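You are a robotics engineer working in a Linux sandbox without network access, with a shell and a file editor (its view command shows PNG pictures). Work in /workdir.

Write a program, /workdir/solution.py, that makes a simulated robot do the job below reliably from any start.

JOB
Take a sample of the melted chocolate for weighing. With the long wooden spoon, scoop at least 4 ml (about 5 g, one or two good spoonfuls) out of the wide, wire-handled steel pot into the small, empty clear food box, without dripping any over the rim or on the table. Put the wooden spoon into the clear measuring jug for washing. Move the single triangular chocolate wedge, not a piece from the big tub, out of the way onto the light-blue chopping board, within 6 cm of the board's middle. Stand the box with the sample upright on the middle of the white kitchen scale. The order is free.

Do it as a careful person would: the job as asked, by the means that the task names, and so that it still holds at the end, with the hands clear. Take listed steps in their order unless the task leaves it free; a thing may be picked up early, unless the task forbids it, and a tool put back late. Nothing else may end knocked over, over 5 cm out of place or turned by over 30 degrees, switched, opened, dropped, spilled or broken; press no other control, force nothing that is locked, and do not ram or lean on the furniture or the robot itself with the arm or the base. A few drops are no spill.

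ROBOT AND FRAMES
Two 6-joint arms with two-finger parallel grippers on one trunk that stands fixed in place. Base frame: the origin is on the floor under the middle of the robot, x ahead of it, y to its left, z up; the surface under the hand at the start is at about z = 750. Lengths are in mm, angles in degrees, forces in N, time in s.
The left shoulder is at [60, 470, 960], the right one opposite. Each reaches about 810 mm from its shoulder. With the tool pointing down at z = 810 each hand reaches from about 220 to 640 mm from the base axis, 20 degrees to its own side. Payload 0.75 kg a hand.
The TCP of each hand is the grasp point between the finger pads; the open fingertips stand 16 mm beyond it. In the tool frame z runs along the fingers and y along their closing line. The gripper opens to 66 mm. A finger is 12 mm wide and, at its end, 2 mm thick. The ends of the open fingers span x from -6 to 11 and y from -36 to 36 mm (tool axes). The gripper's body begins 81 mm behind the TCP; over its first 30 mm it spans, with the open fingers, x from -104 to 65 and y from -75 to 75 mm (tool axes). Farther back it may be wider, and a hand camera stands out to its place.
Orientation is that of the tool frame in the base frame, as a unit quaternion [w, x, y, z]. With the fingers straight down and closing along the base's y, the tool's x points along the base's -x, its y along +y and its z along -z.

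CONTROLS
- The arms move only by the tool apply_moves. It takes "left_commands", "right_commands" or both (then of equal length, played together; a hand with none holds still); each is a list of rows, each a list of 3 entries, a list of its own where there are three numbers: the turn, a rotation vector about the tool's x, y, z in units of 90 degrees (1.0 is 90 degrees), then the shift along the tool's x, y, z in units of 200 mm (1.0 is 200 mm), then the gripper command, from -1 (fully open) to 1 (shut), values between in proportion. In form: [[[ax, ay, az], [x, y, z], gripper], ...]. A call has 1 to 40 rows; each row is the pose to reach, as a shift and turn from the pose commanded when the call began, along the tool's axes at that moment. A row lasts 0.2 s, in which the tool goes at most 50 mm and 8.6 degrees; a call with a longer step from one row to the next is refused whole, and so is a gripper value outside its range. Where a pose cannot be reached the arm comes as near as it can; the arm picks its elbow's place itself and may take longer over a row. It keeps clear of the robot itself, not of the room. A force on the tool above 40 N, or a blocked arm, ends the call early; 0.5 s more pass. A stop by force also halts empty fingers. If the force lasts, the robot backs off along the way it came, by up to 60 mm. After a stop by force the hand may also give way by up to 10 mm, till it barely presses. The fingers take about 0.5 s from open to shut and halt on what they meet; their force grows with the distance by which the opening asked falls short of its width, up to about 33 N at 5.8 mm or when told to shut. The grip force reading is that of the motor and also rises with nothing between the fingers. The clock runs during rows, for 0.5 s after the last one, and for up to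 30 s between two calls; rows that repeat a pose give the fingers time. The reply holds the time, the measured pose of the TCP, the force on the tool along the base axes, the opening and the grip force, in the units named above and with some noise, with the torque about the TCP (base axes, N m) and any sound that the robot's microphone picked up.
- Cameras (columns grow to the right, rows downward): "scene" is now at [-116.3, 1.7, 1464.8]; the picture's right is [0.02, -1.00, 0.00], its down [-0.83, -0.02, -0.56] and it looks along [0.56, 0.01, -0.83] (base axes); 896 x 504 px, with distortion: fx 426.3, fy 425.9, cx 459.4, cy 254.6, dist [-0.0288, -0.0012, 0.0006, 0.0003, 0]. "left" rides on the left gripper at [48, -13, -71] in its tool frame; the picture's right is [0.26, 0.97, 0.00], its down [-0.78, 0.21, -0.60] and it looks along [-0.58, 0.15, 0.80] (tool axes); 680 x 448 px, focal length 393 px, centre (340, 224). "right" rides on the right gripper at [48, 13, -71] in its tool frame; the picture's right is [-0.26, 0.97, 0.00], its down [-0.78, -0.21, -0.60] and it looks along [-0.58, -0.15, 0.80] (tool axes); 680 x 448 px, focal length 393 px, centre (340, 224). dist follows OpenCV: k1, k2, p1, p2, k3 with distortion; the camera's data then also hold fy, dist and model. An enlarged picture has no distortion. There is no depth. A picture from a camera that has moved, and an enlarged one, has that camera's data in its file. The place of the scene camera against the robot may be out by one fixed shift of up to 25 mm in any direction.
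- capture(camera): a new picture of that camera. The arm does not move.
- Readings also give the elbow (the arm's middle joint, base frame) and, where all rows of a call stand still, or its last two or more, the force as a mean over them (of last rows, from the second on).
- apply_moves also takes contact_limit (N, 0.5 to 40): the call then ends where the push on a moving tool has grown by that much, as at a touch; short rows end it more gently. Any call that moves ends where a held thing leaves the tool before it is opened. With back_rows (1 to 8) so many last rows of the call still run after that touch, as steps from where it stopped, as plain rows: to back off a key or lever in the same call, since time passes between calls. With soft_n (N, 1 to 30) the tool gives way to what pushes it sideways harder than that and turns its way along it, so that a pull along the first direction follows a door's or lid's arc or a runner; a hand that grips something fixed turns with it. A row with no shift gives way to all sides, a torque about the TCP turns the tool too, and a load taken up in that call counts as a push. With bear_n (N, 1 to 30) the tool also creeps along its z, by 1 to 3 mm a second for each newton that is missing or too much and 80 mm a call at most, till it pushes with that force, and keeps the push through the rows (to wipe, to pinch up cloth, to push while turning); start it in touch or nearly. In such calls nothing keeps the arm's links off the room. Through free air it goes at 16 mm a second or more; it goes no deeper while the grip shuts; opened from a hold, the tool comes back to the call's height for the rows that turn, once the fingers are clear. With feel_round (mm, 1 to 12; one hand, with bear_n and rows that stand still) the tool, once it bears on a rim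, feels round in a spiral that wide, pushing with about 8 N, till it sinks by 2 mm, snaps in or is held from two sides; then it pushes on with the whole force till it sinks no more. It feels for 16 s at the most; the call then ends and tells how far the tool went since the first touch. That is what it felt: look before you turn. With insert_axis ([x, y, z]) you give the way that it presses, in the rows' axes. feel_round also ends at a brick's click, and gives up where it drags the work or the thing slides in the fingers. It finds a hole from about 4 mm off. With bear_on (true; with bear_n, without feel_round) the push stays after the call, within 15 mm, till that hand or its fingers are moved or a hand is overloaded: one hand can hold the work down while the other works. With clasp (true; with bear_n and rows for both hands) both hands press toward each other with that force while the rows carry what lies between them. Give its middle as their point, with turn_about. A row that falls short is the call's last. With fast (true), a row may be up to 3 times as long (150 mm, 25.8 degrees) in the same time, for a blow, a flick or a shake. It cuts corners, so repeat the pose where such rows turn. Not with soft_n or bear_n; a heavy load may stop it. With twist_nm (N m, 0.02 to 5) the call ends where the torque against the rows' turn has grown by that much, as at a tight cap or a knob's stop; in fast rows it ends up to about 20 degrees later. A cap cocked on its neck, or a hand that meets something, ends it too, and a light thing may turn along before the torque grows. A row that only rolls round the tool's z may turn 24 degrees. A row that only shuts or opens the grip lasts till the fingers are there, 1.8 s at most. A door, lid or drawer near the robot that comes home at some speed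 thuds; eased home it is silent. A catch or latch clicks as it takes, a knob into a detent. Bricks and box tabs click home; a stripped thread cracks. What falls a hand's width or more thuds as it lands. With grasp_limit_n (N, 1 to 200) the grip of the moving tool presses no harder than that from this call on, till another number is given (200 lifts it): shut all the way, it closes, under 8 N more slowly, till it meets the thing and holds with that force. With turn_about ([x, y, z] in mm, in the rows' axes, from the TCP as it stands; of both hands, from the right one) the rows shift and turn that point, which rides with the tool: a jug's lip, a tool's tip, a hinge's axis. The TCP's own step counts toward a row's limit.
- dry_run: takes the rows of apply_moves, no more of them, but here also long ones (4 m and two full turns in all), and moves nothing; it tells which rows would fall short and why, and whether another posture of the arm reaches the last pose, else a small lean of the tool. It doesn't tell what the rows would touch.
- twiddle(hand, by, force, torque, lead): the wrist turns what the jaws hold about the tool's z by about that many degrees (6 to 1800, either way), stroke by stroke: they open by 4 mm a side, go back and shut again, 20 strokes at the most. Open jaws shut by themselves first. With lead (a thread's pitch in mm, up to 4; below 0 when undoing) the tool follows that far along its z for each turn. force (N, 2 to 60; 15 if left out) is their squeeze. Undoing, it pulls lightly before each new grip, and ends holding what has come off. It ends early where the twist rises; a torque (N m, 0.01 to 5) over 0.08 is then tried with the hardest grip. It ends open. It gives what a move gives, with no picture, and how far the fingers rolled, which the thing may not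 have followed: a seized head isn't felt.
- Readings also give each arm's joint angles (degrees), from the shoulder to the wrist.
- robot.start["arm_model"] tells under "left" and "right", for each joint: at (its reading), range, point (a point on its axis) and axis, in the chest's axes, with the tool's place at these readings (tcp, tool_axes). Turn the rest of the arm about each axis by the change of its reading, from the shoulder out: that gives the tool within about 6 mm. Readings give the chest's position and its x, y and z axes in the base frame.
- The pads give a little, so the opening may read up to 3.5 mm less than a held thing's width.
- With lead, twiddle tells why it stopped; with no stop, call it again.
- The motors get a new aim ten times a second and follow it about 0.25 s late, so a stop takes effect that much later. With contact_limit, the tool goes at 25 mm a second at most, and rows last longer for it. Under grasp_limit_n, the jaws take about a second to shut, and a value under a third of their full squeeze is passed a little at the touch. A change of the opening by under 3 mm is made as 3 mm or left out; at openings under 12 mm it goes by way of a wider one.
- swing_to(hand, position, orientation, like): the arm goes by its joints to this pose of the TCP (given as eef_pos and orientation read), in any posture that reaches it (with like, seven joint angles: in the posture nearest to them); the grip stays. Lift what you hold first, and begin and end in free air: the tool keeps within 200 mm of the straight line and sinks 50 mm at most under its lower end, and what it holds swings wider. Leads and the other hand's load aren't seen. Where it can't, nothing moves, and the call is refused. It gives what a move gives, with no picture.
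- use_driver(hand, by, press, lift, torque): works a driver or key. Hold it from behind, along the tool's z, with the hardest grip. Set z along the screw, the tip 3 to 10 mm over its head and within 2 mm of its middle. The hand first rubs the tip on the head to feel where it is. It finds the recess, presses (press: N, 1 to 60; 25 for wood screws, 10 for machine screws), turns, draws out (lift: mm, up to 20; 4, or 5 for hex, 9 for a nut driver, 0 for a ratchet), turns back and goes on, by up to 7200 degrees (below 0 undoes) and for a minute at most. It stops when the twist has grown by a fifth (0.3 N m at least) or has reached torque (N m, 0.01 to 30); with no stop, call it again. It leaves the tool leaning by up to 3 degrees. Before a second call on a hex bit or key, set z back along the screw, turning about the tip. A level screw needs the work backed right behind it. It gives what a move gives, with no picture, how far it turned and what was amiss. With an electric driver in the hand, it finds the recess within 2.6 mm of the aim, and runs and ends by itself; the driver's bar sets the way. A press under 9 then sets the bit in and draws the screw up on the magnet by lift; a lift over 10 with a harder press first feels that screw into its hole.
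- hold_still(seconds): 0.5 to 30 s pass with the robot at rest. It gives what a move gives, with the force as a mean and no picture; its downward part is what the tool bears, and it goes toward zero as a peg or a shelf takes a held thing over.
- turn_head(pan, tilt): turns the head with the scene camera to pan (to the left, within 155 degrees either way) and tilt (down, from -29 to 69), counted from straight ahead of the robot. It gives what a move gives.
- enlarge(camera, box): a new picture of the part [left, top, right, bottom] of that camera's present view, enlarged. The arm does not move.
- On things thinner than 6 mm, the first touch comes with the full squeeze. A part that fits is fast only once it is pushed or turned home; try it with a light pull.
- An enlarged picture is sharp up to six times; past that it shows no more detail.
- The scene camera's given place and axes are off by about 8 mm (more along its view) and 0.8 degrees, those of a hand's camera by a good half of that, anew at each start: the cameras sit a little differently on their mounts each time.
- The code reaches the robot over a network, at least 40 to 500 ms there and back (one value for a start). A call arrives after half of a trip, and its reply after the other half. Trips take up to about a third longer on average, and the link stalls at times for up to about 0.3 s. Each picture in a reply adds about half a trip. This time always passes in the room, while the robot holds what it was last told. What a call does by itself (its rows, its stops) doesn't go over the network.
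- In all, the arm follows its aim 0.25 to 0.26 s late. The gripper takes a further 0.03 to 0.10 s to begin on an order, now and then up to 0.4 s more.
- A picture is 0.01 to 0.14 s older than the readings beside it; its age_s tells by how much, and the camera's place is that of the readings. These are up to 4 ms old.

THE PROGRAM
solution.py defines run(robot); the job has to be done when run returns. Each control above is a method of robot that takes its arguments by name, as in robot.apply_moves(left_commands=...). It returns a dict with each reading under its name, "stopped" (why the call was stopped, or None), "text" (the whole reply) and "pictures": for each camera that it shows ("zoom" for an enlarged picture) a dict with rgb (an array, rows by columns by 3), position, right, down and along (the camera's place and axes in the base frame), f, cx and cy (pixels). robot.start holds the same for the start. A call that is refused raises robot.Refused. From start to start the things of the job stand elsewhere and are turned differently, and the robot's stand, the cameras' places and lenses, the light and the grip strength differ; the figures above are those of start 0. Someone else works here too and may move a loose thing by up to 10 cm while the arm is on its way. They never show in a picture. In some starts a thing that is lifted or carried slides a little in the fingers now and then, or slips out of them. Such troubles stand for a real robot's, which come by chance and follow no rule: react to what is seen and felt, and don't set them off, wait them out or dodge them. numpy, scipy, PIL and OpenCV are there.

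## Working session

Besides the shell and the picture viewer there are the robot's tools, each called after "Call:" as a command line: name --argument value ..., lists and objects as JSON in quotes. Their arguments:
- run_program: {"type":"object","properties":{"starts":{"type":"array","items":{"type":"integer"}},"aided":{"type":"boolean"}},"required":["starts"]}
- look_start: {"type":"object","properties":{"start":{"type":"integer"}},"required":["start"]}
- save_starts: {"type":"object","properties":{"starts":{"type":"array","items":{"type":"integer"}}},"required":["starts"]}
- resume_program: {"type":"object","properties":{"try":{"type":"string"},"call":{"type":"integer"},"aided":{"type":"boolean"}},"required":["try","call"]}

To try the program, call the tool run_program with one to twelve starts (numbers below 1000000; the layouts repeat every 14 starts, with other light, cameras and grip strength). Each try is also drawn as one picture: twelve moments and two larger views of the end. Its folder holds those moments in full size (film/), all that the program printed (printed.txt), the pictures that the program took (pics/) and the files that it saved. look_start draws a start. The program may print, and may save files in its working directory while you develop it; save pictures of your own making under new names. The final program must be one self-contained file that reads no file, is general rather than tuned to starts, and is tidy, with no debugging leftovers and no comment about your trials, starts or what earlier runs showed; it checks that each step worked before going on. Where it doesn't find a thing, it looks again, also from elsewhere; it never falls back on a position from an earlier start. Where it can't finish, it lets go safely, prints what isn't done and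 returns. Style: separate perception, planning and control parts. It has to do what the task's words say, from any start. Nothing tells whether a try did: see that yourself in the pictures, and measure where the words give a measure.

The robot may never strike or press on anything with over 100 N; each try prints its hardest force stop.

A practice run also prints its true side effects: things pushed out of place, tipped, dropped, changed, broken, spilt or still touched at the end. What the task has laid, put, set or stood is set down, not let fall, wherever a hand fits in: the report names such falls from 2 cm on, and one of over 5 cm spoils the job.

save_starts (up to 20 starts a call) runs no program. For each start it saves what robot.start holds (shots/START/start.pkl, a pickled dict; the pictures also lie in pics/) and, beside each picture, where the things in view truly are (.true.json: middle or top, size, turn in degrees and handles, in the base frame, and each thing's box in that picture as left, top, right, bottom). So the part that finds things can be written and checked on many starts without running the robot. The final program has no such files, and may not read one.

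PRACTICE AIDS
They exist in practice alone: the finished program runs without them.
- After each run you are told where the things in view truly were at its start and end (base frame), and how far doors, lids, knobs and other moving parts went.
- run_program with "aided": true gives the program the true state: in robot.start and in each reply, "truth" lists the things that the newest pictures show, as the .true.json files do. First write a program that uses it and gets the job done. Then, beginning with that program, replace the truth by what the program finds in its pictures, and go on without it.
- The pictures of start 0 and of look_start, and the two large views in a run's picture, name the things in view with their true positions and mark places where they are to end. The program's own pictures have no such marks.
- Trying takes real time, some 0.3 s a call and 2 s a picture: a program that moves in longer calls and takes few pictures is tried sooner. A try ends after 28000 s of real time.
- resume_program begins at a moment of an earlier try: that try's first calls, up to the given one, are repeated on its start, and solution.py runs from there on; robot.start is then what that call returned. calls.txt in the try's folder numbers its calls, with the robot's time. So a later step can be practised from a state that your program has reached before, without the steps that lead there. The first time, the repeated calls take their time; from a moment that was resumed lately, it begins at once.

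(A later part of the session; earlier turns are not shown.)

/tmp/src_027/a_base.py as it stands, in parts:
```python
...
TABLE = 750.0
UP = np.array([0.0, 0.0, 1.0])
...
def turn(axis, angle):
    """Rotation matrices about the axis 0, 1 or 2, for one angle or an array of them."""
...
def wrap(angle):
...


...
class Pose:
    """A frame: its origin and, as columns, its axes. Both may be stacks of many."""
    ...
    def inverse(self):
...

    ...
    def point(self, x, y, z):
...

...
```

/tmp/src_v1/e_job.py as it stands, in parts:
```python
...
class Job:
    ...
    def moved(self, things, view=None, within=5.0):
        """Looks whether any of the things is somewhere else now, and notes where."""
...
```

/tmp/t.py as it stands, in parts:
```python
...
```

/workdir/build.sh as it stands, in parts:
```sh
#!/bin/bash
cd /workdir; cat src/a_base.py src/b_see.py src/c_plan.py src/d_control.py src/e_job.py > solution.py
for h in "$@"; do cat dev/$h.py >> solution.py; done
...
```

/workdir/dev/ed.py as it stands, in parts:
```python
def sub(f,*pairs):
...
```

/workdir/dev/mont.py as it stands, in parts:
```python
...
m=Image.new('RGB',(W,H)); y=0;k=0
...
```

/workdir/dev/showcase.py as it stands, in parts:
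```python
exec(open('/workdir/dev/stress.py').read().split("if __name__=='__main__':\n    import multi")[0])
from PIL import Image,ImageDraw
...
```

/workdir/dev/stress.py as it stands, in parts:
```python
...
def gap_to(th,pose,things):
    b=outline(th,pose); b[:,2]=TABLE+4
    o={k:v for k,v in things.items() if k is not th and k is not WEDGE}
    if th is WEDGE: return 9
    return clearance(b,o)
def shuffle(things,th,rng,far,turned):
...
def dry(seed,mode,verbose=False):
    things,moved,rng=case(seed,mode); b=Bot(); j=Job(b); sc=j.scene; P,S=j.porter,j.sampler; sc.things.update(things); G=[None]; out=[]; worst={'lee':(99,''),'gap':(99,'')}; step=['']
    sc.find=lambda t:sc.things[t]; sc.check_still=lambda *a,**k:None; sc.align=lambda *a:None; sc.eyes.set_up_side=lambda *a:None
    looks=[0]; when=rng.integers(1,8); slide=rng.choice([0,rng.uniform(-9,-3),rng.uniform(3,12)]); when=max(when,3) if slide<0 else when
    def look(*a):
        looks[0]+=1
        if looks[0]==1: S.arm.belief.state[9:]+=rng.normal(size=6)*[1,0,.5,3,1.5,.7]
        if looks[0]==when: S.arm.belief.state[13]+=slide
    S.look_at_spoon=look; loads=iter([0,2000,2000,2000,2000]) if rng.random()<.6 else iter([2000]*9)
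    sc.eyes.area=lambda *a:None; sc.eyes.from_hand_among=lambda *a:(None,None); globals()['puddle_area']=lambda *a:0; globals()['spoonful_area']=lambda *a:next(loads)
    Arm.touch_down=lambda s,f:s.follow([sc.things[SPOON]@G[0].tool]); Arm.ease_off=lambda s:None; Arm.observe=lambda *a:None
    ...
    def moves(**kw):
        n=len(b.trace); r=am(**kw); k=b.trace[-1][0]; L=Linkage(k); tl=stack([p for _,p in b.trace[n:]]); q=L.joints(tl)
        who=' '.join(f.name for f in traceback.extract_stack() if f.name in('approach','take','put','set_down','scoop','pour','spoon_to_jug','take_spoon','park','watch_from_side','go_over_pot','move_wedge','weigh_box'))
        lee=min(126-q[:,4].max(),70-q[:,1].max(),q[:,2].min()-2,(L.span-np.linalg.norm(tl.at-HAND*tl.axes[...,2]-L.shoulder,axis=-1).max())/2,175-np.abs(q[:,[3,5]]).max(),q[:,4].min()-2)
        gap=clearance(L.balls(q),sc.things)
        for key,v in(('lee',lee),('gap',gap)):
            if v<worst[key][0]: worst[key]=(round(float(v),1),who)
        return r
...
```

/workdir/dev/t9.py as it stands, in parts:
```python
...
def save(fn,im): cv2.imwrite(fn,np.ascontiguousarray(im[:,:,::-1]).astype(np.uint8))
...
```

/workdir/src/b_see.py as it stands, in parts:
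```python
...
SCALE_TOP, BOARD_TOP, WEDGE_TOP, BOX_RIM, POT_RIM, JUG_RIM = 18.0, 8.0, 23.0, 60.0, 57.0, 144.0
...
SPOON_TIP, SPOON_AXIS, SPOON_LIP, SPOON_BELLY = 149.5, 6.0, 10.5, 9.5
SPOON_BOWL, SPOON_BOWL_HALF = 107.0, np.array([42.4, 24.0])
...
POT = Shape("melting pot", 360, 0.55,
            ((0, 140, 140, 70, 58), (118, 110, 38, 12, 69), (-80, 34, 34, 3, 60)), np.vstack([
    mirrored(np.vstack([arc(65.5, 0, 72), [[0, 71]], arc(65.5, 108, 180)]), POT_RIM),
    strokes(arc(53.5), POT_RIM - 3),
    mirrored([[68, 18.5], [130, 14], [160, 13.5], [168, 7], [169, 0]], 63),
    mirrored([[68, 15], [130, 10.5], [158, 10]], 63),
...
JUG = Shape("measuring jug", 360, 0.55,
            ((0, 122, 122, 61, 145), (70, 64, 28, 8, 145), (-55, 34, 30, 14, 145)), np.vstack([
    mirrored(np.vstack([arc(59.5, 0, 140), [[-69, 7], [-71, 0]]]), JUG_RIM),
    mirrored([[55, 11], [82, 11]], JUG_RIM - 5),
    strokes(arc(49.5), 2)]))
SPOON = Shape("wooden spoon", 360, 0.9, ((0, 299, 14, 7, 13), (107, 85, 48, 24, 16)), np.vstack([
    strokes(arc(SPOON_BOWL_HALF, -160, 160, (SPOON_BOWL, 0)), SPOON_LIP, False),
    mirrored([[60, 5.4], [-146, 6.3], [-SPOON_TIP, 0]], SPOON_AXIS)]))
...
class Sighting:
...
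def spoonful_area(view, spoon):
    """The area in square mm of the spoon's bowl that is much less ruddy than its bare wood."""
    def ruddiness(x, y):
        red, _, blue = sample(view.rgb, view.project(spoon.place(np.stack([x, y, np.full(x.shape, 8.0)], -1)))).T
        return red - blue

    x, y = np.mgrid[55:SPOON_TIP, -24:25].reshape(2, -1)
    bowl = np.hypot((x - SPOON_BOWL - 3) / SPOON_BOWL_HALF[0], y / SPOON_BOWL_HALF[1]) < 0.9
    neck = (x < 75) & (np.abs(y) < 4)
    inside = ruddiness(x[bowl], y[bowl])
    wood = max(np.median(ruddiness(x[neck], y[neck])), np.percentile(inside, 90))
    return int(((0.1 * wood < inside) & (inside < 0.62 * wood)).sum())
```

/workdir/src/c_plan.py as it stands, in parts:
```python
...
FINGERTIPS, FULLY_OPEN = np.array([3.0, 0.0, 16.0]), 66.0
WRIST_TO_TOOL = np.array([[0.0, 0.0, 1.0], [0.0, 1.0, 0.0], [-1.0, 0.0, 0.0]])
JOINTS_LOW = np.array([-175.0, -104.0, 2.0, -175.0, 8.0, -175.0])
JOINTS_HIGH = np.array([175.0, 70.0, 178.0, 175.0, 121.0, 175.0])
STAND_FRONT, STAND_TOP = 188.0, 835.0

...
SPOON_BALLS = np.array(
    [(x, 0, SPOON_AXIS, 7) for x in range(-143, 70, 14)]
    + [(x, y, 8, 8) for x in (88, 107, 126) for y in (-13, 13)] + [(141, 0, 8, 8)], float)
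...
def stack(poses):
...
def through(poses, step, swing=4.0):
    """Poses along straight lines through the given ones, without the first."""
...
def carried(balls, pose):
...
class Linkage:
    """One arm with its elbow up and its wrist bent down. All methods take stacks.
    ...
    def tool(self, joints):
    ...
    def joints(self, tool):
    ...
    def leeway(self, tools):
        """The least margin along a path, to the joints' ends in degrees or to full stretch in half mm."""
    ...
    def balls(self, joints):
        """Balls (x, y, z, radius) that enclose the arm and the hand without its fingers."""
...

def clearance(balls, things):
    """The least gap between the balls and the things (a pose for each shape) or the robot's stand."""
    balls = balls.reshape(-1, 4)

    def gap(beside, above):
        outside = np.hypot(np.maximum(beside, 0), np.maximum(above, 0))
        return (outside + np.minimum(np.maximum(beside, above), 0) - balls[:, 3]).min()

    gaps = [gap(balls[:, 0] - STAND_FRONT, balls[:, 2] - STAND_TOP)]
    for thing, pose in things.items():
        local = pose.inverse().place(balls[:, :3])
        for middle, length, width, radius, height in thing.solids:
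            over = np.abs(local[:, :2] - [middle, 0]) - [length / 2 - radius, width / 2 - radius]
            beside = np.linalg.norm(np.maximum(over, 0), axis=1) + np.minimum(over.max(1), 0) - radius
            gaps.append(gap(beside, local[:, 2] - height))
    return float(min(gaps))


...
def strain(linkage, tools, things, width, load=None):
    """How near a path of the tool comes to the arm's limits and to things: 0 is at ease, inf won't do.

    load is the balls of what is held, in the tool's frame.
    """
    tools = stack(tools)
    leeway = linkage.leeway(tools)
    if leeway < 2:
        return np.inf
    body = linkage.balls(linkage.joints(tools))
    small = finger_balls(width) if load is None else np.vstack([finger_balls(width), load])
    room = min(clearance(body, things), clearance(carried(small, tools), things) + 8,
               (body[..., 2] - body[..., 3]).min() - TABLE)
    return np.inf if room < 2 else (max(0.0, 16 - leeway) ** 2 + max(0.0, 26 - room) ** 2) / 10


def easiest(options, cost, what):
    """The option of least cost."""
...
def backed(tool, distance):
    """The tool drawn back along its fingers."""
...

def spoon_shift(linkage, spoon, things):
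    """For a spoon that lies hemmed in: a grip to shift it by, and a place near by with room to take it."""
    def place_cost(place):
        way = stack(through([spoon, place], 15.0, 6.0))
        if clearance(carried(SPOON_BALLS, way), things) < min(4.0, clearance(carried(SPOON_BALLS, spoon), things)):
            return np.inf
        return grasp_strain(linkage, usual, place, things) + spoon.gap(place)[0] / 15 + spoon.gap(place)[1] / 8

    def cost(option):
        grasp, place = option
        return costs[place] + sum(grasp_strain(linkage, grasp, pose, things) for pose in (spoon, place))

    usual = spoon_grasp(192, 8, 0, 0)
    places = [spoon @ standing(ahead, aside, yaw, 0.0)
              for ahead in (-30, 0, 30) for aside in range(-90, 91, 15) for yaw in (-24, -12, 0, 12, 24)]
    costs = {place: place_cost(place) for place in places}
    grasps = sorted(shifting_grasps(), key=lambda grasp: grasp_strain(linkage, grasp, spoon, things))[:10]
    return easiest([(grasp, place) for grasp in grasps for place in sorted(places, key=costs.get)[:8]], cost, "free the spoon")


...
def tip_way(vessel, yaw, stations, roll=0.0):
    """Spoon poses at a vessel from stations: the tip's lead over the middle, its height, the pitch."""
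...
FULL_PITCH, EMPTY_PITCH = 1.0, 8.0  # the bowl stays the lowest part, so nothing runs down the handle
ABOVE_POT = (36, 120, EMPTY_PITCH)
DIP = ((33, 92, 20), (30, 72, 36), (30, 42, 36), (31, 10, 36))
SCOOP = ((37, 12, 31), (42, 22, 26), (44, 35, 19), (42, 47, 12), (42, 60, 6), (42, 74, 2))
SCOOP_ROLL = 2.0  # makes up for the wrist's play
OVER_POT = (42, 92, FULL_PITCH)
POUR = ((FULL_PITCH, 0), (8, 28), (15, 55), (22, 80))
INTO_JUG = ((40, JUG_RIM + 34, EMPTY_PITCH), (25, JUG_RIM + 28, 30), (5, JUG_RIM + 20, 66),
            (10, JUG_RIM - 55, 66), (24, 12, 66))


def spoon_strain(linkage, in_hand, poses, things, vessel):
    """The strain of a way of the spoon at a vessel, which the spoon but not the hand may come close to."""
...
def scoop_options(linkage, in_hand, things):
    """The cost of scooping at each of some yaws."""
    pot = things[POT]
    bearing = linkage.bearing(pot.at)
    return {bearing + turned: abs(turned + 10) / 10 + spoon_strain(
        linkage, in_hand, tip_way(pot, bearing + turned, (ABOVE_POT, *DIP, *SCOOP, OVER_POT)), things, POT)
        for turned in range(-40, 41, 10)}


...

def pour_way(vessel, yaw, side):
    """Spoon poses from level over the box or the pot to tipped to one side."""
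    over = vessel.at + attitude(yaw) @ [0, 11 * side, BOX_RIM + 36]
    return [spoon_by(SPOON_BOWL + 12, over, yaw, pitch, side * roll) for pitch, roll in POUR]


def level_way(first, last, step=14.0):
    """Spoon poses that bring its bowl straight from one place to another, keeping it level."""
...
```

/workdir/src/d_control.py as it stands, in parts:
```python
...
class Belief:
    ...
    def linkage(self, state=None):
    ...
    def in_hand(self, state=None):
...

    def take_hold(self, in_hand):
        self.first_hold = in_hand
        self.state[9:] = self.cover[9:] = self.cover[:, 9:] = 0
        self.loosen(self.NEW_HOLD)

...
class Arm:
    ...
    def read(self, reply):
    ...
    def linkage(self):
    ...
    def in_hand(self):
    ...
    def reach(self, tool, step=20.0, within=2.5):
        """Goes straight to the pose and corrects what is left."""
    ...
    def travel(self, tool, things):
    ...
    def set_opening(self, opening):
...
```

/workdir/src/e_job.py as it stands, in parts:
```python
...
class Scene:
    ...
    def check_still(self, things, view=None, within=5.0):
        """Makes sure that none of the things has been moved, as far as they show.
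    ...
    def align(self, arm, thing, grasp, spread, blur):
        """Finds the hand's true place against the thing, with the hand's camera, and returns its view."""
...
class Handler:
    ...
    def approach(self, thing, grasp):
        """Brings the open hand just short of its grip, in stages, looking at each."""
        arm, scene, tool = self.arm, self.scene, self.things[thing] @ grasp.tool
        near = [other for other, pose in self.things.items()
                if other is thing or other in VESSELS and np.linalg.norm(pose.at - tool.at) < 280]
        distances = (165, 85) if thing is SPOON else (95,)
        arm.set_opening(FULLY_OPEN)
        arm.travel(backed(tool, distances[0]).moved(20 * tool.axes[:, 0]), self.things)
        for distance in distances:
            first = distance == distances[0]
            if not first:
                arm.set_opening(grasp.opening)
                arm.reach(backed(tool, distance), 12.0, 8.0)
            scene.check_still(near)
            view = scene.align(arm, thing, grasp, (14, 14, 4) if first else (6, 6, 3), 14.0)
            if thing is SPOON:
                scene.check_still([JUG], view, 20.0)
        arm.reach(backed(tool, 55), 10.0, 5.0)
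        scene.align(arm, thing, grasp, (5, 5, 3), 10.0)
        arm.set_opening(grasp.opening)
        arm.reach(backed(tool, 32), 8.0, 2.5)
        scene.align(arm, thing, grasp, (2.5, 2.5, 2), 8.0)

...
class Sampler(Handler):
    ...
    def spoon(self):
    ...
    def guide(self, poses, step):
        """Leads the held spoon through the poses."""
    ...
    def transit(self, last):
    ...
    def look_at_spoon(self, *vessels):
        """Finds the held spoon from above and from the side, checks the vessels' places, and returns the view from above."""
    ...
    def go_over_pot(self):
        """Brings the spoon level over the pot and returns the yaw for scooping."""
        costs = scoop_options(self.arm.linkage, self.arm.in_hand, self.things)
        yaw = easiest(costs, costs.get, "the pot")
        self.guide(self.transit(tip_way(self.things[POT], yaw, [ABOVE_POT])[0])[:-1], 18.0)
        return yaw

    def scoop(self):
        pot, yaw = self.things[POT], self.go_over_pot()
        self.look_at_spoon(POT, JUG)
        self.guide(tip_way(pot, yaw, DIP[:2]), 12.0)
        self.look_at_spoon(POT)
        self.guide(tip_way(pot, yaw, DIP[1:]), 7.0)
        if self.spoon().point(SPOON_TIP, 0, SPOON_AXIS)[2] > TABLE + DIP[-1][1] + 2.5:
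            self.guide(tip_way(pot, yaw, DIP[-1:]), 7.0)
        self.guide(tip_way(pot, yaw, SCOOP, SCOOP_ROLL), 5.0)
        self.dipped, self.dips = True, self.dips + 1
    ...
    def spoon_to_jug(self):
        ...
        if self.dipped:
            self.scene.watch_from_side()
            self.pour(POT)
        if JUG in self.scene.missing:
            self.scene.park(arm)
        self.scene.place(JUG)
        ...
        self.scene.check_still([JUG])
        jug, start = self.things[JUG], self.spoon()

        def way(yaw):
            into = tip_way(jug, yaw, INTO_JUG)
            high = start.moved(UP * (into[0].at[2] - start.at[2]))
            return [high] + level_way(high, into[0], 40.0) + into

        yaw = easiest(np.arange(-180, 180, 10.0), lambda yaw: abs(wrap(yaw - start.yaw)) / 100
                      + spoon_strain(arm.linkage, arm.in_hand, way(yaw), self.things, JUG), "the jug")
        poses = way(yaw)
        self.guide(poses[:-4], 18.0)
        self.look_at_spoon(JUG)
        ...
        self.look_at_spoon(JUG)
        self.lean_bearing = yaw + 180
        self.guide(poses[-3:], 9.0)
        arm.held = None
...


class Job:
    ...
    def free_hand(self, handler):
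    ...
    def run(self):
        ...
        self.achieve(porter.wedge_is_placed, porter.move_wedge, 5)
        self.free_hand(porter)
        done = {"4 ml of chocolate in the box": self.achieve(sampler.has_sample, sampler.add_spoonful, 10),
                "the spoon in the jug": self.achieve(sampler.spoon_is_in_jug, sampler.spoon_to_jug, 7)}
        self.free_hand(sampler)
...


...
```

```bash
cd /workdir; cat > dev/scales.sh <<'EOF'
#!/bin/bash
# montage of the last picture of each run
fs=""; for d in "$@"; do f=$(ls $d/pics/*.png | sort | tail -1); cp $f /tmp/sc_$(basename $d).png; fs="$fs /tmp/sc_$(basename $d).png"; done
python3 /workdir/dev/mont.py /tmp/m.png 4 380 $fs
EOF
chmod +x dev/scales.sh; dev/scales.sh runs/029_start{37,41,29,36,47,48}
cat > /tmp/e2.py <<'EOF'
exec(open('/workdir/dev/ed.py').read())
sub('src/b_see.py',
("""    x, y = np.mgrid[55:SPOON_TIP, -24:25].reshape(2, -1)
    bowl = np.hypot((x - SPOON_BOWL - 3) / SPOON_BOWL_HALF[0], y / SPOON_BOWL_HALF[1]) < 0.9
    neck = (x < 75) & (np.abs(y) < 4)
    inside = ruddiness(x[bowl], y[bowl])
    wood = max(np.median(ruddiness(x[neck], y[neck])), np.percentile(inside, 90))
""","""    x, y = np.mgrid[-140:SPOON_TIP, -24:25].reshape(2, -1)
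    bowl = np.hypot((x - SPOON_BOWL - 3) / SPOON_BOWL_HALF[0], y / SPOON_BOWL_HALF[1]) < 0.9
    handle = (x < 75) & (np.abs(y) < 4)
    inside = ruddiness(x[bowl], y[bowl])
    wood = max(np.percentile(ruddiness(x[handle], y[handle]), 88), np.percentile(inside, 90))
"""))
sub('src/c_plan.py',
("JOINTS_LOW = np.array([-175.0, -104.0, 2.0, -175.0, 8.0, -175.0])","JOINTS_LOW = np.array([-175.0, -104.0, 2.0, -175.0, 5.0, -175.0])"),
("175.0, 121.0, 175.0])","175.0, 126.0, 175.0])"),
("STAND_FRONT, STAND_TOP = 188.0, 835.0","STAND_AHEAD, STAND_TOP = 128.0, 835.0  # the robot's stand reaches that far ahead of the shoulders"),
("""def clearance(balls, things):
    \"\"\"The least gap between the balls and the things (a pose for each shape) or the robot's stand.\"\"\"
""","""def clearance(linkage, balls, things):
    \"\"\"The least gap between the balls and the things (a pose for each shape) or the robot's stand.\"\"\"
"""),
("gaps = [gap(balls[:, 0] - STAND_FRONT, balls[:, 2] - STAND_TOP)]","gaps = [gap(balls[:, 0] - linkage.shoulder[0] - STAND_AHEAD, balls[:, 2] - STAND_TOP)]"),
("min(clearance(body, things), clearance(carried(small, tools), things) + 8,","min(clearance(linkage, body, things), clearance(linkage, carried(small, tools), things) + 8,"),
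("(max(0.0, 16 - leeway) ** 2 + max(0.0, 26 - room) ** 2) / 10","max(0.0, 20 - leeway) ** 2 / 13 + max(0.0, 26 - room) ** 2 / 10"),
("""    def place_cost(place):
        way = stack(through([spoon, place], 15.0, 6.0))
        if clearance(carried(SPOON_BALLS, way), things) < min(4.0, clearance(carried(SPOON_BALLS, spoon), things)):
            return np.inf
""","""    def room(poses):
        return clearance(linkage, carried(SPOON_BALLS, stack(poses)), things)

    def place_cost(place):
        if room(through([spoon, place], 15.0, 6.0)) < min(4.0, room([spoon])):
            return np.inf
"""),
("for ahead in (-30, 0, 30) for aside in range(-90, 91, 15) for yaw in (-24, -12, 0, 12, 24)]","for ahead in range(-120, 31, 30) for aside in range(-90, 91, 15) for yaw in (-24, -12, 0, 12, 24)]"),
("""def spoon_shift(""","""def first_look(linkage, tool, farthest, things):
    \"\"\"The pose, as far back from a grip as is easy, from which the open hand first looks at it.\"\"\"
    costs = {backed(tool, distance).moved(20 * tool.axes[:, 0]): -distance / 3 for distance in range(95, farthest + 1, 10)}
    return easiest(costs, lambda pose: costs[pose] + strain(linkage, [pose], things, FULLY_OPEN), "look at the grip")


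def spoon_shift("""),
("DIP = ((33, 92, 20), (30, 72, 36), (30, 42, 36), (31, 10, 36))\n",""),
("""INTO_JUG = ((40, JUG_RIM + 34, EMPTY_PITCH), (25, JUG_RIM + 28, 30), (5, JUG_RIM + 20, 66),
            (10, JUG_RIM - 55, 66), (24, 12, 66))
""","""EASINGS = (0, 10, 20)


def into_pot(ease):
    \"\"\"The stations of a dip. For a wrist near its limit, the spoon stays flatter by ease while it is high up.\"\"\"
    return (33, 92, 20 - ease / 2), (30, 72, 36 - ease), (30, 42, 36 - ease / 2), (31, 10, 36)


def into_jug(ease):
    return ((40, JUG_RIM + 34, EMPTY_PITCH), (25, JUG_RIM + 28, 30 - ease / 4), (5 + ease / 2, JUG_RIM + 20, 66 - ease),
            (10 + ease / 2, JUG_RIM - 55, 66 - 0.6 * ease), (24 + ease / 5, 12, 66 - ease / 5))
"""),
("""    \"\"\"The cost of scooping at each of some yaws.\"\"\"
    pot = things[POT]
    bearing = linkage.bearing(pot.at)
    return {bearing + turned: abs(turned + 10) / 10 + spoon_strain(
        linkage, in_hand, tip_way(pot, bearing + turned, (ABOVE_POT, *DIP, *SCOOP, OVER_POT)), things, POT)
        for turned in range(-40, 41, 10)}
""","""    \"\"\"The cost of scooping at each of some yaws and easings.\"\"\"
    pot = things[POT]
    bearing = linkage.bearing(pot.at)
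    return {(bearing + turned, ease): abs(turned + 10) / 10 + 1.2 * ease + spoon_strain(
        linkage, in_hand, tip_way(pot, bearing + turned, (ABOVE_POT, *into_pot(ease), *SCOOP, OVER_POT)), things, POT)
        for turned in range(-50, 51, 10) for ease in EASINGS}
"""),
("""def pour_way(""","""def jug_way(linkage, in_hand, start, things):
    \"\"\"The easiest spoon poses from the start up, across and into the jug, whose stations are the last five.\"\"\"
    def way(yaw, ease):
        into = tip_way(things[JUG], yaw, into_jug(ease))
        high = start.moved(UP * (into[0].at[2] - start.at[2]))
        return [high] + level_way(high, into[0], 40.0) + into

    def cost(option):
        yaw, ease = option
        return spoon_strain(linkage, in_hand, way(yaw, ease), things, JUG) + abs(wrap(yaw - start.yaw)) / 100 + ease

    return way(*easiest([(yaw, ease) for yaw in range(-180, 180, 10) for ease in EASINGS], cost, "the jug"))


def pour_way("""))
sub('src/d_control.py',
("""    def take_hold(self, in_hand):""","""    def learn_from(self, other):
        \"\"\"Starts from the other arm's shift, as most of that is the scene camera's error.\"\"\"
        self.state[6:8] = other.state[6:8]

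    def take_hold(self, in_hand):"""))
sub('src/e_job.py',
("""        distances = (165, 85) if thing is SPOON else (95,)
        arm.set_opening(FULLY_OPEN)
        arm.travel(backed(tool, distances[0]).moved(20 * tool.axes[:, 0]), self.things)
        for distance in distances:
            first = distance == distances[0]
            if not first:
                arm.set_opening(grasp.opening)
                arm.reach(backed(tool, distance), 12.0, 8.0)
            scene.check_still(near)
            view = scene.align(arm, thing, grasp, (14, 14, 4) if first else (6, 6, 3), 14.0)
            if thing is SPOON:
                scene.check_still([JUG], view, 20.0)
""","""
        def look(spread):
            scene.check_still(near)
            view = scene.align(arm, thing, grasp, spread, 14.0)
            if thing is SPOON:
                scene.check_still([JUG], view, 20.0)

        arm.set_opening(FULLY_OPEN)
        arm.travel(first_look(arm.linkage, tool, 165 if thing is SPOON else 95, self.things), self.things)
        look((14, 14, 4))
        if thing is SPOON:
            arm.set_opening(grasp.opening)
            arm.reach(backed(tool, 85), 12.0, 8.0)
            look((6, 6, 3))
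"""),
("""        \"\"\"Brings the spoon level over the pot and returns the yaw for scooping.\"\"\"
        costs = scoop_options(self.arm.linkage, self.arm.in_hand, self.things)
        yaw = easiest(costs, costs.get, "the pot")
        self.guide(self.transit(tip_way(self.things[POT], yaw, [ABOVE_POT])[0])[:-1], 18.0)
        return yaw

    def scoop(self):
        pot, yaw = self.things[POT], self.go_over_pot()
        self.look_at_spoon(POT, JUG)
        self.guide(tip_way(pot, yaw, DIP[:2]), 12.0)
        self.look_at_spoon(POT)
        self.guide(tip_way(pot, yaw, DIP[1:]), 7.0)
        if self.spoon().point(SPOON_TIP, 0, SPOON_AXIS)[2] > TABLE + DIP[-1][1] + 2.5:
            self.guide(tip_way(pot, yaw, DIP[-1:]), 7.0)
""","""        \"\"\"Brings the spoon level over the pot and returns the yaw and the stations for dipping it.\"\"\"
        costs = scoop_options(self.arm.linkage, self.arm.in_hand, self.things)
        yaw, ease = easiest(costs, costs.get, "the pot")
        self.guide(self.transit(tip_way(self.things[POT], yaw, [ABOVE_POT])[0])[:-1], 18.0)
        return yaw, into_pot(ease)

    def scoop(self):
        pot, (yaw, dip) = self.things[POT], self.go_over_pot()
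        self.look_at_spoon(POT, JUG)
        self.guide(tip_way(pot, yaw, dip[:2]), 12.0)
        self.look_at_spoon(POT)
        self.guide(tip_way(pot, yaw, dip[1:]), 7.0)
        if self.spoon().point(SPOON_TIP, 0, SPOON_AXIS)[2] > TABLE + dip[-1][1] + 2.5:
            self.guide(tip_way(pot, yaw, dip[-1:]), 7.0)
"""),
("""        jug, start = self.things[JUG], self.spoon()

        def way(yaw):
            into = tip_way(jug, yaw, INTO_JUG)
            high = start.moved(UP * (into[0].at[2] - start.at[2]))
            return [high] + level_way(high, into[0], 40.0) + into

        yaw = easiest(np.arange(-180, 180, 10.0), lambda yaw: abs(wrap(yaw - start.yaw)) / 100
                      + spoon_strain(arm.linkage, arm.in_hand, way(yaw), self.things, JUG), "the jug")
        poses = way(yaw)
""","""        poses = jug_way(arm.linkage, arm.in_hand, self.spoon(), self.things)
"""),
("self.lean_bearing = yaw + 180","self.lean_bearing = poses[-1].yaw + 180"),
("""        self.free_hand(porter)
        done = {""","""        self.free_hand(porter)
        sampler.arm.belief.learn_from(porter.arm.belief)
        done = {"""))
sub('dev/stress.py',("return clearance(b,o)","return clearance(Linkage('right'),b,o)"),
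("gap=clearance(L.balls(q),sc.things)","A=getattr(sc,k).linkage; gap=clearance(A,A.balls(q),sc.things)"),
("sc.align=lambda *a:None; sc.eyes.set_up_side","seen=set()\n    def align(arm,*a):\n        if arm not in seen: seen.add(arm); arm.belief.state[:9]=rng.normal(size=9)*[1,.8,.8,3,3.5,3,6,8,2]+[0,0,0,0,-1,0,0,0,0]\n    sc.align=align; sc.eyes.set_up_side"))
EOF
python3 /tmp/e2.py; ./build.sh hook; python3 /tmp/t.py | awk '{print $1,$2,$(13),$(14),$NF}' | tr '\n' ';'; export OMP_NUM_THREADS=1 OPENBLAS_NUM_THREADS=1; python3 dev/simplan.py | cut -c1-200;  python3 dev/stress.py none 140; python3 dev/stress.py one 280
```

```text
027 28 A 1949 1815;027 33 A 2084 2030;027 34 A 1634 1622;027 36 A 612 1820;028 28 A 1890 1889;028 29 A 1655 122;028 30 A 1956 1892;028 31 A 2047 2119;028 32 A 1860 1910;028 35 A 1988 1922;028 36 A 249 55;028 39 A 1880 1572;029 29 A 2112 1920;029 36 A 13 1891;029 37 A 1841 1652;029 38 A 2026 2058;029 41 A 2140 2217;029 47 A 1967 1739;029 48 A 1945 1757;0 246s cpu 2s looks:94-106 wedge[-5,-7 z0.47,-0.03] move_w:20-94 spoon[-58,3 z0.14,-0.26] add_sp:45-106 add_sp:45-106 spoon_:55-105 gap 23 away:94-105 d box[3,-42 z0.00,0.00] weigh_:45-94
1 242s cpu 2s looks:94-106 wedge[1,-8 z-0.47,0.03] move_w:38-98 spoon[-60,1 z0.28,-0.08] add_sp:36-108 add_sp:37-108 spoon_:59-108 gap 38 away:94-108 d box[-3,-42 z0.00,0.00] weigh_:48-94
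2 240s cpu 2s looks:94-106 wedge[1,-8 z-0.47,0.03] move_w:43-94 spoon[-44,1 z0.28,-0.08] add_sp:35-103 add_sp:38-103 spoon_:60-107 gap 28 away:94-107 d box[3,-42 z0.00,0.00] weigh_:47-94
3 244s cpu 2s looks:94-106 wedge[-5,-7 z0.47,-0.03] move_w:20-94 spoon[-42,-1 z0.14,0.09] add_sp:23-108 add_sp:44-108 spoon_:66-103 gap 19 away:94-103 d box[3,-42 z0.00,0.00] weigh_:45-94
4 236s cpu 2s looks:94-106 wedge[1,-8 z-0.47,0.03] move_w:43-94 spoon[-44,1 z0.28,-0.08] add_sp:35-103 add_sp:38-103 spoon_:60-107 gap 28 away:94-107 d box[-3,-42 z0.00,0.00] weigh_:43-94
5 237s cpu 2s looks:94-106 wedge[1,-8 z-0.47,0.03] move_w:43-94 spoon[-60,0 z0.28,0.00] add_sp:34-108 add_sp:37-108 spoon_:60-104 gap 34 away:94-104 d box[3,-42 z0.00,0.00] weigh_:47-94
6 242s cpu 3s looks:94-106 wedge[1,-8 z-0.47,0.03] move_w:43-94 spoon[-42,2 z0.14,-0.17] add_sp:45-109 add_sp:45-109 spoon_:61-105 gap 17 away:94-105 d box[-3,-42 z0.00,0.00] weigh_:43-94
7 242s cpu 3s looks:94-106 wedge[1,-8 z-0.47,0.03] move_w:43-94 spoon[-44,0 z0.28,0.00] add_sp:35-102 add_sp:35-102 spoon_:58-104 gap 25 away:94-104 d box[-3,-42 z0.00,0.00] weigh_:43-94
8 245s cpu 2s looks:94-106 wedge[1,-8 z-0.47,0.03] move_w:38-98 spoon[-60,2 z0.28,-0.17] add_sp:38-107 add_sp:38-107 spoon_:58-101 gap 29 away:94-101 d box[3,-42 z0.00,0.00] weigh_:52-94
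9 247s cpu 2s looks:94-106 wedge[1,-8 z-0.47,0.03] move_w:38-98 spoon[-60,1 z0.28,-0.08] add_sp:36-108 add_sp:37-108 spoon_:59-108 gap 38 away:94-108 d box[3,-42 z0.00,0.00] weigh_:52-94
10 239s cpu 3s looks:94-106 wedge[1,-8 z-0.47,0.03] move_w:43-94 spoon[-60,2 z0.28,-0.17] add_sp:37-107 add_sp:37-107 spoon_:58-101 gap 30 away:94-101 d box[-3,-42 z0.00,0.00] weigh_:43-94
11 233s cpu 2s looks:94-106 wedge[1,-8 z-0.47,0.03] move_w:43-94 spoon[-60,3 z0.28,-0.25] add_sp:44-106 add_sp:44-106 spoon_:53-102 gap 23 away:94-102 d box[3,-42 z0.00,0.00] weigh_:47-94
12 246s cpu 3s looks:94-106 wedge[1,-8 z-0.47,0.03] move_w:43-94 spoon[-42,0 z0.14,0.00] add_sp:48-112 add_sp:48-112 spoon_:69-106 gap 82 away:94-106 d box[3,-42 z0.00,0.00] weigh_:47-94
13 246s cpu 3s looks:94-106 wedge[1,-8 z-0.47,0.03] move_w:38-98 spoon[-60,0 z0.28,0.00] add_sp:30-108 add_sp:37-108 spoon_:60-105 gap 38 away:94-105 d box[-3,-42 z0.00,0.00] weigh_:47-94
none 140 cases; max cpu 3 shifts 0
2 FAIL no free way to the jug <spoon_to_jug jug_way> 6:-/-7 73:-/-7
one 280 cases; max cpu 5 shifts 48
8 FAIL no free way to the jug <spoon_to_jug jug_way> 3:jug/-8 5:pot/-9 35:oon/-8 78:jug/-7 98:oon/-8 115:pot/-9 170:jug/-8 182:jug/-4
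6 FAIL no free way to take the spoon <add_spoonful take_spoon> 12:pot/5 41:pot/6 153:pot/-7 209:pot/11 253:pot/9 279:pot/6
3 FAIL no free way to free the spoon <add_spoonful take_spoon spoon_shift> 36:oon/8 74:oon/12 130:jug/9
2 touch take_spoon set_down 148:oon/9(-7) 212:oon/0(-6)
1 limit scoop 163:box/-8(-0)
```

View /tmp/m.png

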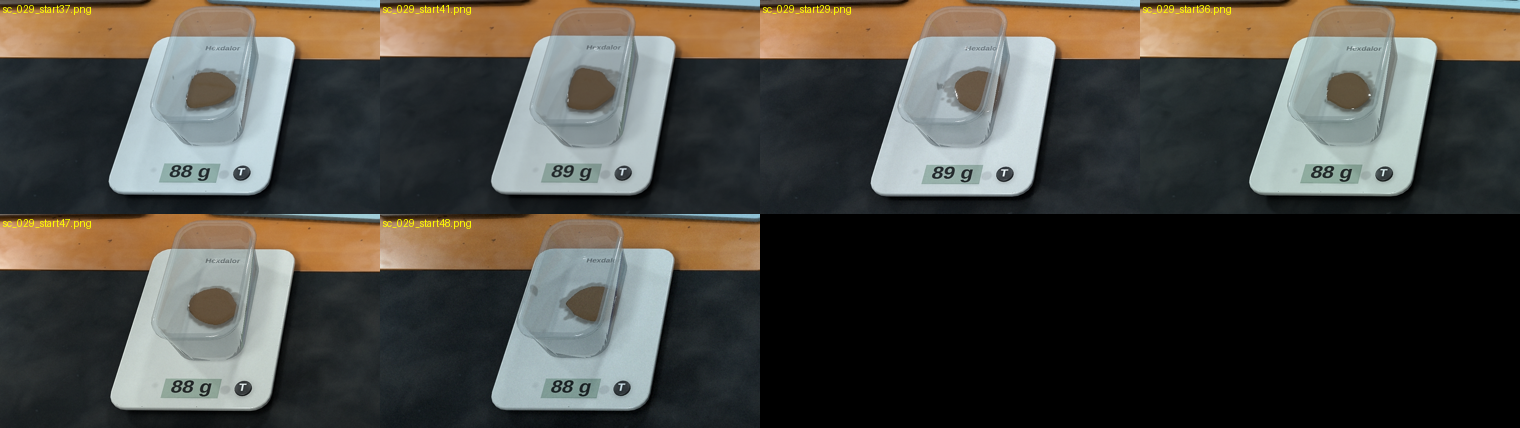

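```bash
cd /workdir; grep -n "look\|SPOONFUL\|PUDDLE" runs/029_start48/say.txt | cut -c1-200; ls runs/029_start48/pics | grep png | sed -n 36,48p | tr '\n' ' '; python3 - <<'EOF'
from PIL import Image
import glob
fs=sorted(glob.glob('/workdir/runs/029_start48/pics/*.png'))
print(len(fs))
EOF
```

```text
21:[62 130s] look pot 1.12/0.8 1.11/0.7 surprise [ -1.1 -10.4   6.5] tip [ 26.8  -3.2 165.2] pitch 6.3 tilt 8 err [2.3 0.2 0.5] true tilt 7 hold [ 5. -0. -0. -5. -2.  1.]
22:[65 136s] look pot 1.13/0.8 1.08/0.8 surprise [-2.  -0.5 -1.7] tip [28.6  0.  67.6] pitch 36.1 tilt 36 err [ 1.9  1.3 -0.6] true tilt 37 hold [ 4. -0.  1. -5. -2.  0.]
23:[69 146s] look pot 1.15/0.8 1.03/0.7 surprise [0.6 1.1 8.1] tip [42.5  1.5 80.5] pitch 0.1 tilt 1 err [ 2.8  1.2 -0.1] true tilt 7 hold [ 5. -0.  0. -1. -3.  1.]
24:[74 156s] look pot 1.05/0.8 1.09/0.7 surprise [-1.   0.5  0. ] tip [39.7  1.  89.1] pitch 1.4 tilt 1 err [ 2.6  1.2 -0.4] true tilt 5 hold [ 5. -0.  0. -0. -3.  0.]
25:[74 156s] SPOONFUL 1930
26:[77 162s] look box 1.23/0.7 1.03/0.7 surprise [-0.7  1.7  2.9] tip [ 31.9  10.8 110.8] pitch 0.6 tilt 1 err [ 2.9  2.1 -0.8] true tilt 5 hold [ 4. -0.  0.  0. -4.  0.]
27:[83 185s] look box 1.22/0.7 1.15/0.7 surprise [0.2 0.1 1. ] tip [28.8 12.3 90.7] pitch 1.5 tilt 2 err [ 1.9  2.7 -0.3] true tilt 4 hold [ 4. -0.  0.  0. -4.  0.]
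28:[85 192s] PUDDLE 1546.5
29:[89 198s] look jug 1.34/0.6 1.03/0.8 surprise [-0.1 -5.1 -5.7] tip [ 35.9  -0.4 175.7] pitch 9.0 tilt 9 err [-0.9  0.4  2. ] true tilt 10 hold [ 5.  0.  0. -0. -3.  1.]
30:[92 205s] look jug 1.27/0.7 1.22/0.6 surprise [ 0.  -0.5  1.4] tip [  4.8   0.8 165.6] pitch 65.9 tilt 66 err [-0.1  0.6  0.9] true tilt 65 hold [ 6.  0.  0. -0. -3.  1.]
095_zoom.png 098_zoom.png 099_zoom.png 106_zoom.png 107_zoom.png 109_zoom.png 110_zoom.png 113_zoom.png 114_zoom.png 116_zoom.png 117_zoom.png 125_zoom.png 127_zoom.png 61
```

```bash
cd /workdir; python3 dev/mont.py /tmp/m.png 3 530 runs/029_start48/pics/{098,099,106,107,109}_zoom.png /tmp/sc_029_start48.png
```

```text
(no output)
```

View /tmp/m.png

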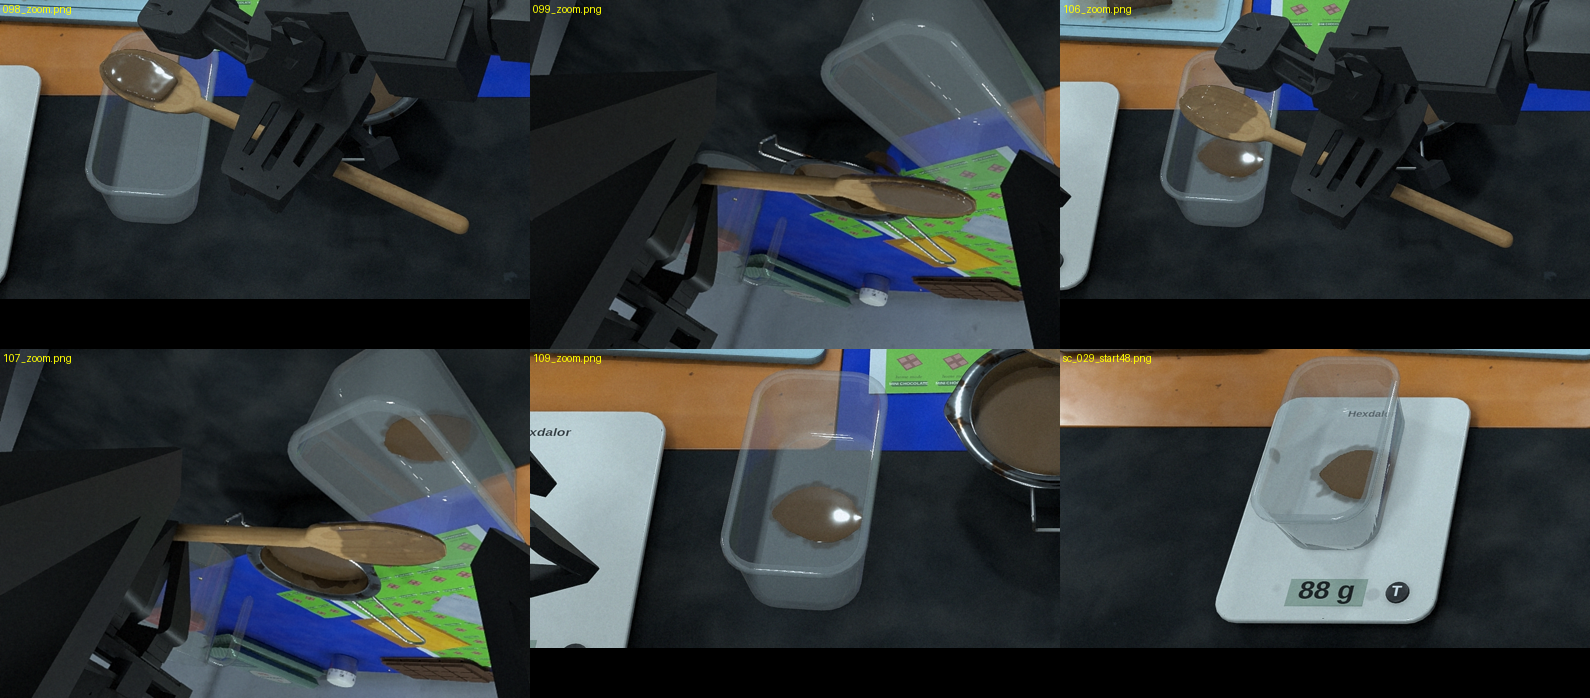

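```bash
cd /workdir; ls runs/029_start48/pics | grep png | head -22 | tr '\n' ' '; ls runs/029_start48/pics | grep png | tail -14 | tr '\n' ' '; python3 - <<'EOF'
from PIL import Image
import glob
fs=sorted(glob.glob('/workdir/runs/029_start48/pics/*_zoom.png'))
a=Image.open(fs[1]); b=Image.open(fs[-1]); print(a.size,b.size)
m=Image.new('RGB',(1400,520)); m.paste(a.resize((800,int(800*a.height/a.width))),(0,0)); m.paste(b.crop((int(b.width*.25),0,int(b.width*.85),b.height)).resize((600,520)),(800,0)); m.save('/tmp/m.png')
EOF
```

```text
000_left.png 000_right.png 000_scene.png 001_left.png 003_right.png 008_scene.png 009_zoom.png 010_zoom.png 011_zoom.png 012_zoom.png 014_zoom.png 017_zoom.png 018_left.png 020_left.png 023_left.png 030_zoom.png 038_zoom.png 039_zoom.png 042_zoom.png 043_left.png 044_zoom.png 045_zoom.png 127_zoom.png 128_zoom.png 129_zoom.png 130_zoom.png 133_zoom.png 134_left.png 136_left.png 139_left.png 146_zoom.png 153_zoom.png 154_zoom.png 155_zoom.png 156_zoom.png 157_zoom.png (896, 506) (896, 506)
```

View /tmp/m.png

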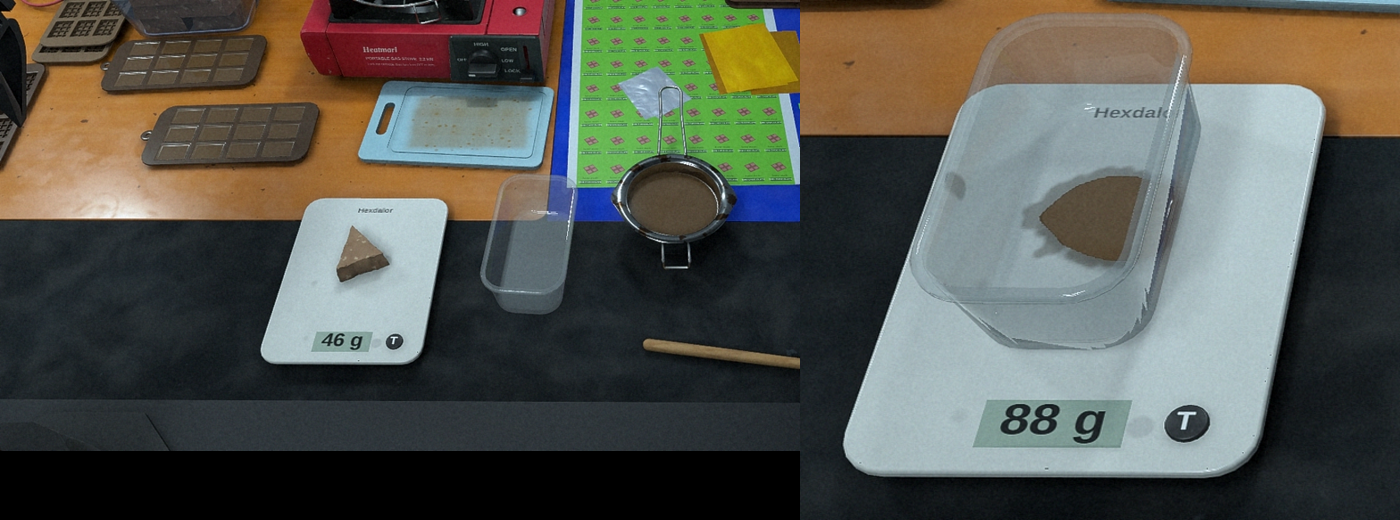

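```bash
cd /workdir; cat > /tmp/t2.py <<'EOF'
exec(open('/workdir/dev/stress.py').read().split("if __name__=='__main__':\n    import multi")[0])
for mode,s in (('none',6),('none',73),('one',3),('one',35),('one',78),('one',98)):
    r=dry(s,mode,True); S=r['job'].sampler; a=S.arm; L=a.linkage; th=S.things; start=S.spoon(); print(s,r['out'],r['slide'],r['pos'],a.belief.state.round().astype(int).tolist())
    rows=[]
    for roll in (0,-45,45,-90,90):
      for ease in (0,20):
        best=None
        for yaw in range(-180,180,10):
            into=tip_way(th[JUG],yaw,into_jug(ease)); into=[p@Pose(np.zeros(3),turn(0,roll*k/4)) for k,p in enumerate(into)]; high=start.moved(UP*(into[0].at[2]-start.at[2])); w=[high]+level_way(high,into[0],40.)+into
            tl=stack([p@a.in_hand.inverse() for p in w]); lee=L.leeway(tl); room=clearance(L,L.balls(L.joints(tl)),th); q=L.joints(tl)
            if best is None or min(lee,room)>best[0]: best=(min(lee,room),yaw,lee,room,q[-5:,4].round().astype(int).tolist())
        rows.append(f'r{roll} e{ease} yaw {best[1]} lee {best[2]:.0f} room {best[3]:.0f}'+(f' {best[4]}' if roll==0 else ''))
    print('   ',' | '.join(rows))
EOF
python3 /tmp/t2.py
```

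```text
6 ['[-42 z0.14,-0.17]'] -7 oon(258,-163,-98) pot(442,-50,0) jug(410,-280,0) box(390,107,176) [-1, -1, 0, -2, 3, 4, 11, 0, 3, -1, 0, 0, 1, -9, -1]
    r0 e0 yaw 110 lee 30 room 1 [57, 69, 96, 91, 86] | r0 e20 yaw 60 lee 12 room -3 [68, 90, 114, 113, 114] | r-45 e0 yaw 80 lee 21 room 15 | r-45 e20 yaw 60 lee 22 room 13 | r45 e0 yaw -30 lee 15 room 8 | r45 e20 yaw 10 lee 8 room 4 | r-90 e0 yaw 70 lee 27 room 26 | r-90 e20 yaw 60 lee 30 room 29 | r90 e0 yaw -30 lee 28 room 29 | r90 e20 yaw -10 lee 31 room 29
73 ['[-42 z0.14,0.09]'] -7 oon(370,-230,0) pot(469,-97,-176) jug(440,-349,0) box(335,86,-173) [-1, 1, 1, 0, 5, -2, -11, 5, 0, 0, 0, 0, 1, -9, 0]
    r0 e0 yaw 110 lee 29 room 2 [76, 80, 97, 92, 87] | r0 e20 yaw -120 lee 25 room -3 [66, 52, 39, 31, 39] | r-45 e0 yaw -130 lee 17 room 10 | r-45 e20 yaw -90 lee 19 room 6 | r45 e0 yaw -50 lee 36 room 15 | r45 e20 yaw -70 lee 37 room 12 | r-90 e0 yaw 70 lee 32 room 24 | r-90 e20 yaw 50 lee 30 room 31 | r90 e0 yaw -30 lee 31 room 36 | r90 e20 yaw -20 lee 36 room 36
3 ['[-42 z0.14,0.09]'] -8 oon(370,-230,0) pot(469,-97,-176) jug(455,-393,2) box(335,86,-173) [0, 1, 0, 0, 4, 2, -3, -1, 1, 2, 0, 0, 3, -10, 0]
    r0 e0 yaw 130 lee 38 room 1 [79, 71, 77, 74, 71] | r0 e20 yaw -20 lee 10 room -4 [68, 90, 115, 114, 116] | r-45 e0 yaw 100 lee 43 room 8 | r-45 e20 yaw 90 lee 46 room 5 | r45 e0 yaw -50 lee 31 room 14 | r45 e20 yaw 130 lee 12 room 12 | r-90 e0 yaw 60 lee 25 room 29 | r-90 e20 yaw 60 lee 35 room 29 | r90 e0 yaw -30 lee 28 room 35 | r90 e20 yaw -20 lee 32 room 35
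35 ['[-42 z0.14,-0.17]'] -8 oon(264,-197,-86) pot(442,-50,0) jug(410,-280,0) box(384,112,165) [0, 0, 1, -3, 4, -3, 11, 9, 1, 0, 0, 0, 4, -10, 0]
    r0 e0 yaw 110 lee 29 room 1 [59, 71, 97, 92, 87] | r0 e20 yaw 90 lee 29 room -4 [62, 77, 97, 96, 97] | r-45 e0 yaw -110 lee 28 room 13 | r-45 e20 yaw -120 lee 21 room 11 | r45 e0 yaw -90 lee 28 room 8 | r45 e20 yaw 120 lee 10 room 5 | r-90 e0 yaw 70 lee 26 room 24 | r-90 e20 yaw 60 lee 30 room 28 | r90 e0 yaw -30 lee 27 room 29 | r90 e20 yaw -20 lee 32 room 29
78 ['[-40 z0.00,-0.26]'] -7 oon(420,-180,0) pot(492,-50,0) jug(336,-303,-178) box(397,98,3) [1, 0, 0, 1, 2, 0, 9, 0, 2, 0, 0, 0, 0, -7, 1]
    r0 e0 yaw 90 lee 11 room -4 [58, 82, 115, 107, 100] | r0 e20 yaw 50 lee 6 room -8 [79, 99, 120, 116, 115] | r-45 e0 yaw 70 lee 9 room 5 | r-45 e20 yaw 60 lee 16 room 8 | r45 e0 yaw 100 lee 5 room -1 | r45 e20 yaw -20 lee 20 room -5 | r-90 e0 yaw 100 lee -8 room -5 | r-90 e20 yaw 30 lee 1 room 2 | r90 e0 yaw -30 lee 20 room 16 | r90 e20 yaw 0 lee 16 room 16
98 ['[-108 z0.00,0.00]', '[-42 z0.14,0.00]'] -8 oon(451,-191,-6) pot(436,-85,179) jug(351,-355,0) box(350,72,175) [1, 0, 0, 1, -2, -2, 15, 5, 1, 0, 0, 0, -1, -9, 0]
    r0 e0 yaw 100 lee 15 room 2 [69, 82, 111, 104, 96] | r0 e20 yaw -60 lee 32 room -3 [70, 78, 94, 92, 92] | r-45 e0 yaw 80 lee 14 room 12 | r-45 e20 yaw 80 lee 32 room 9 | r45 e0 yaw 130 lee 15 room 12 | r45 e20 yaw 160 lee 29 room 9 | r-90 e0 yaw 50 lee 4 room 3 | r-90 e20 yaw 40 lee 10 room 11 | r90 e0 yaw -30 lee 12 room 33 | r90 e20 yaw -20 lee 18 room 29
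```

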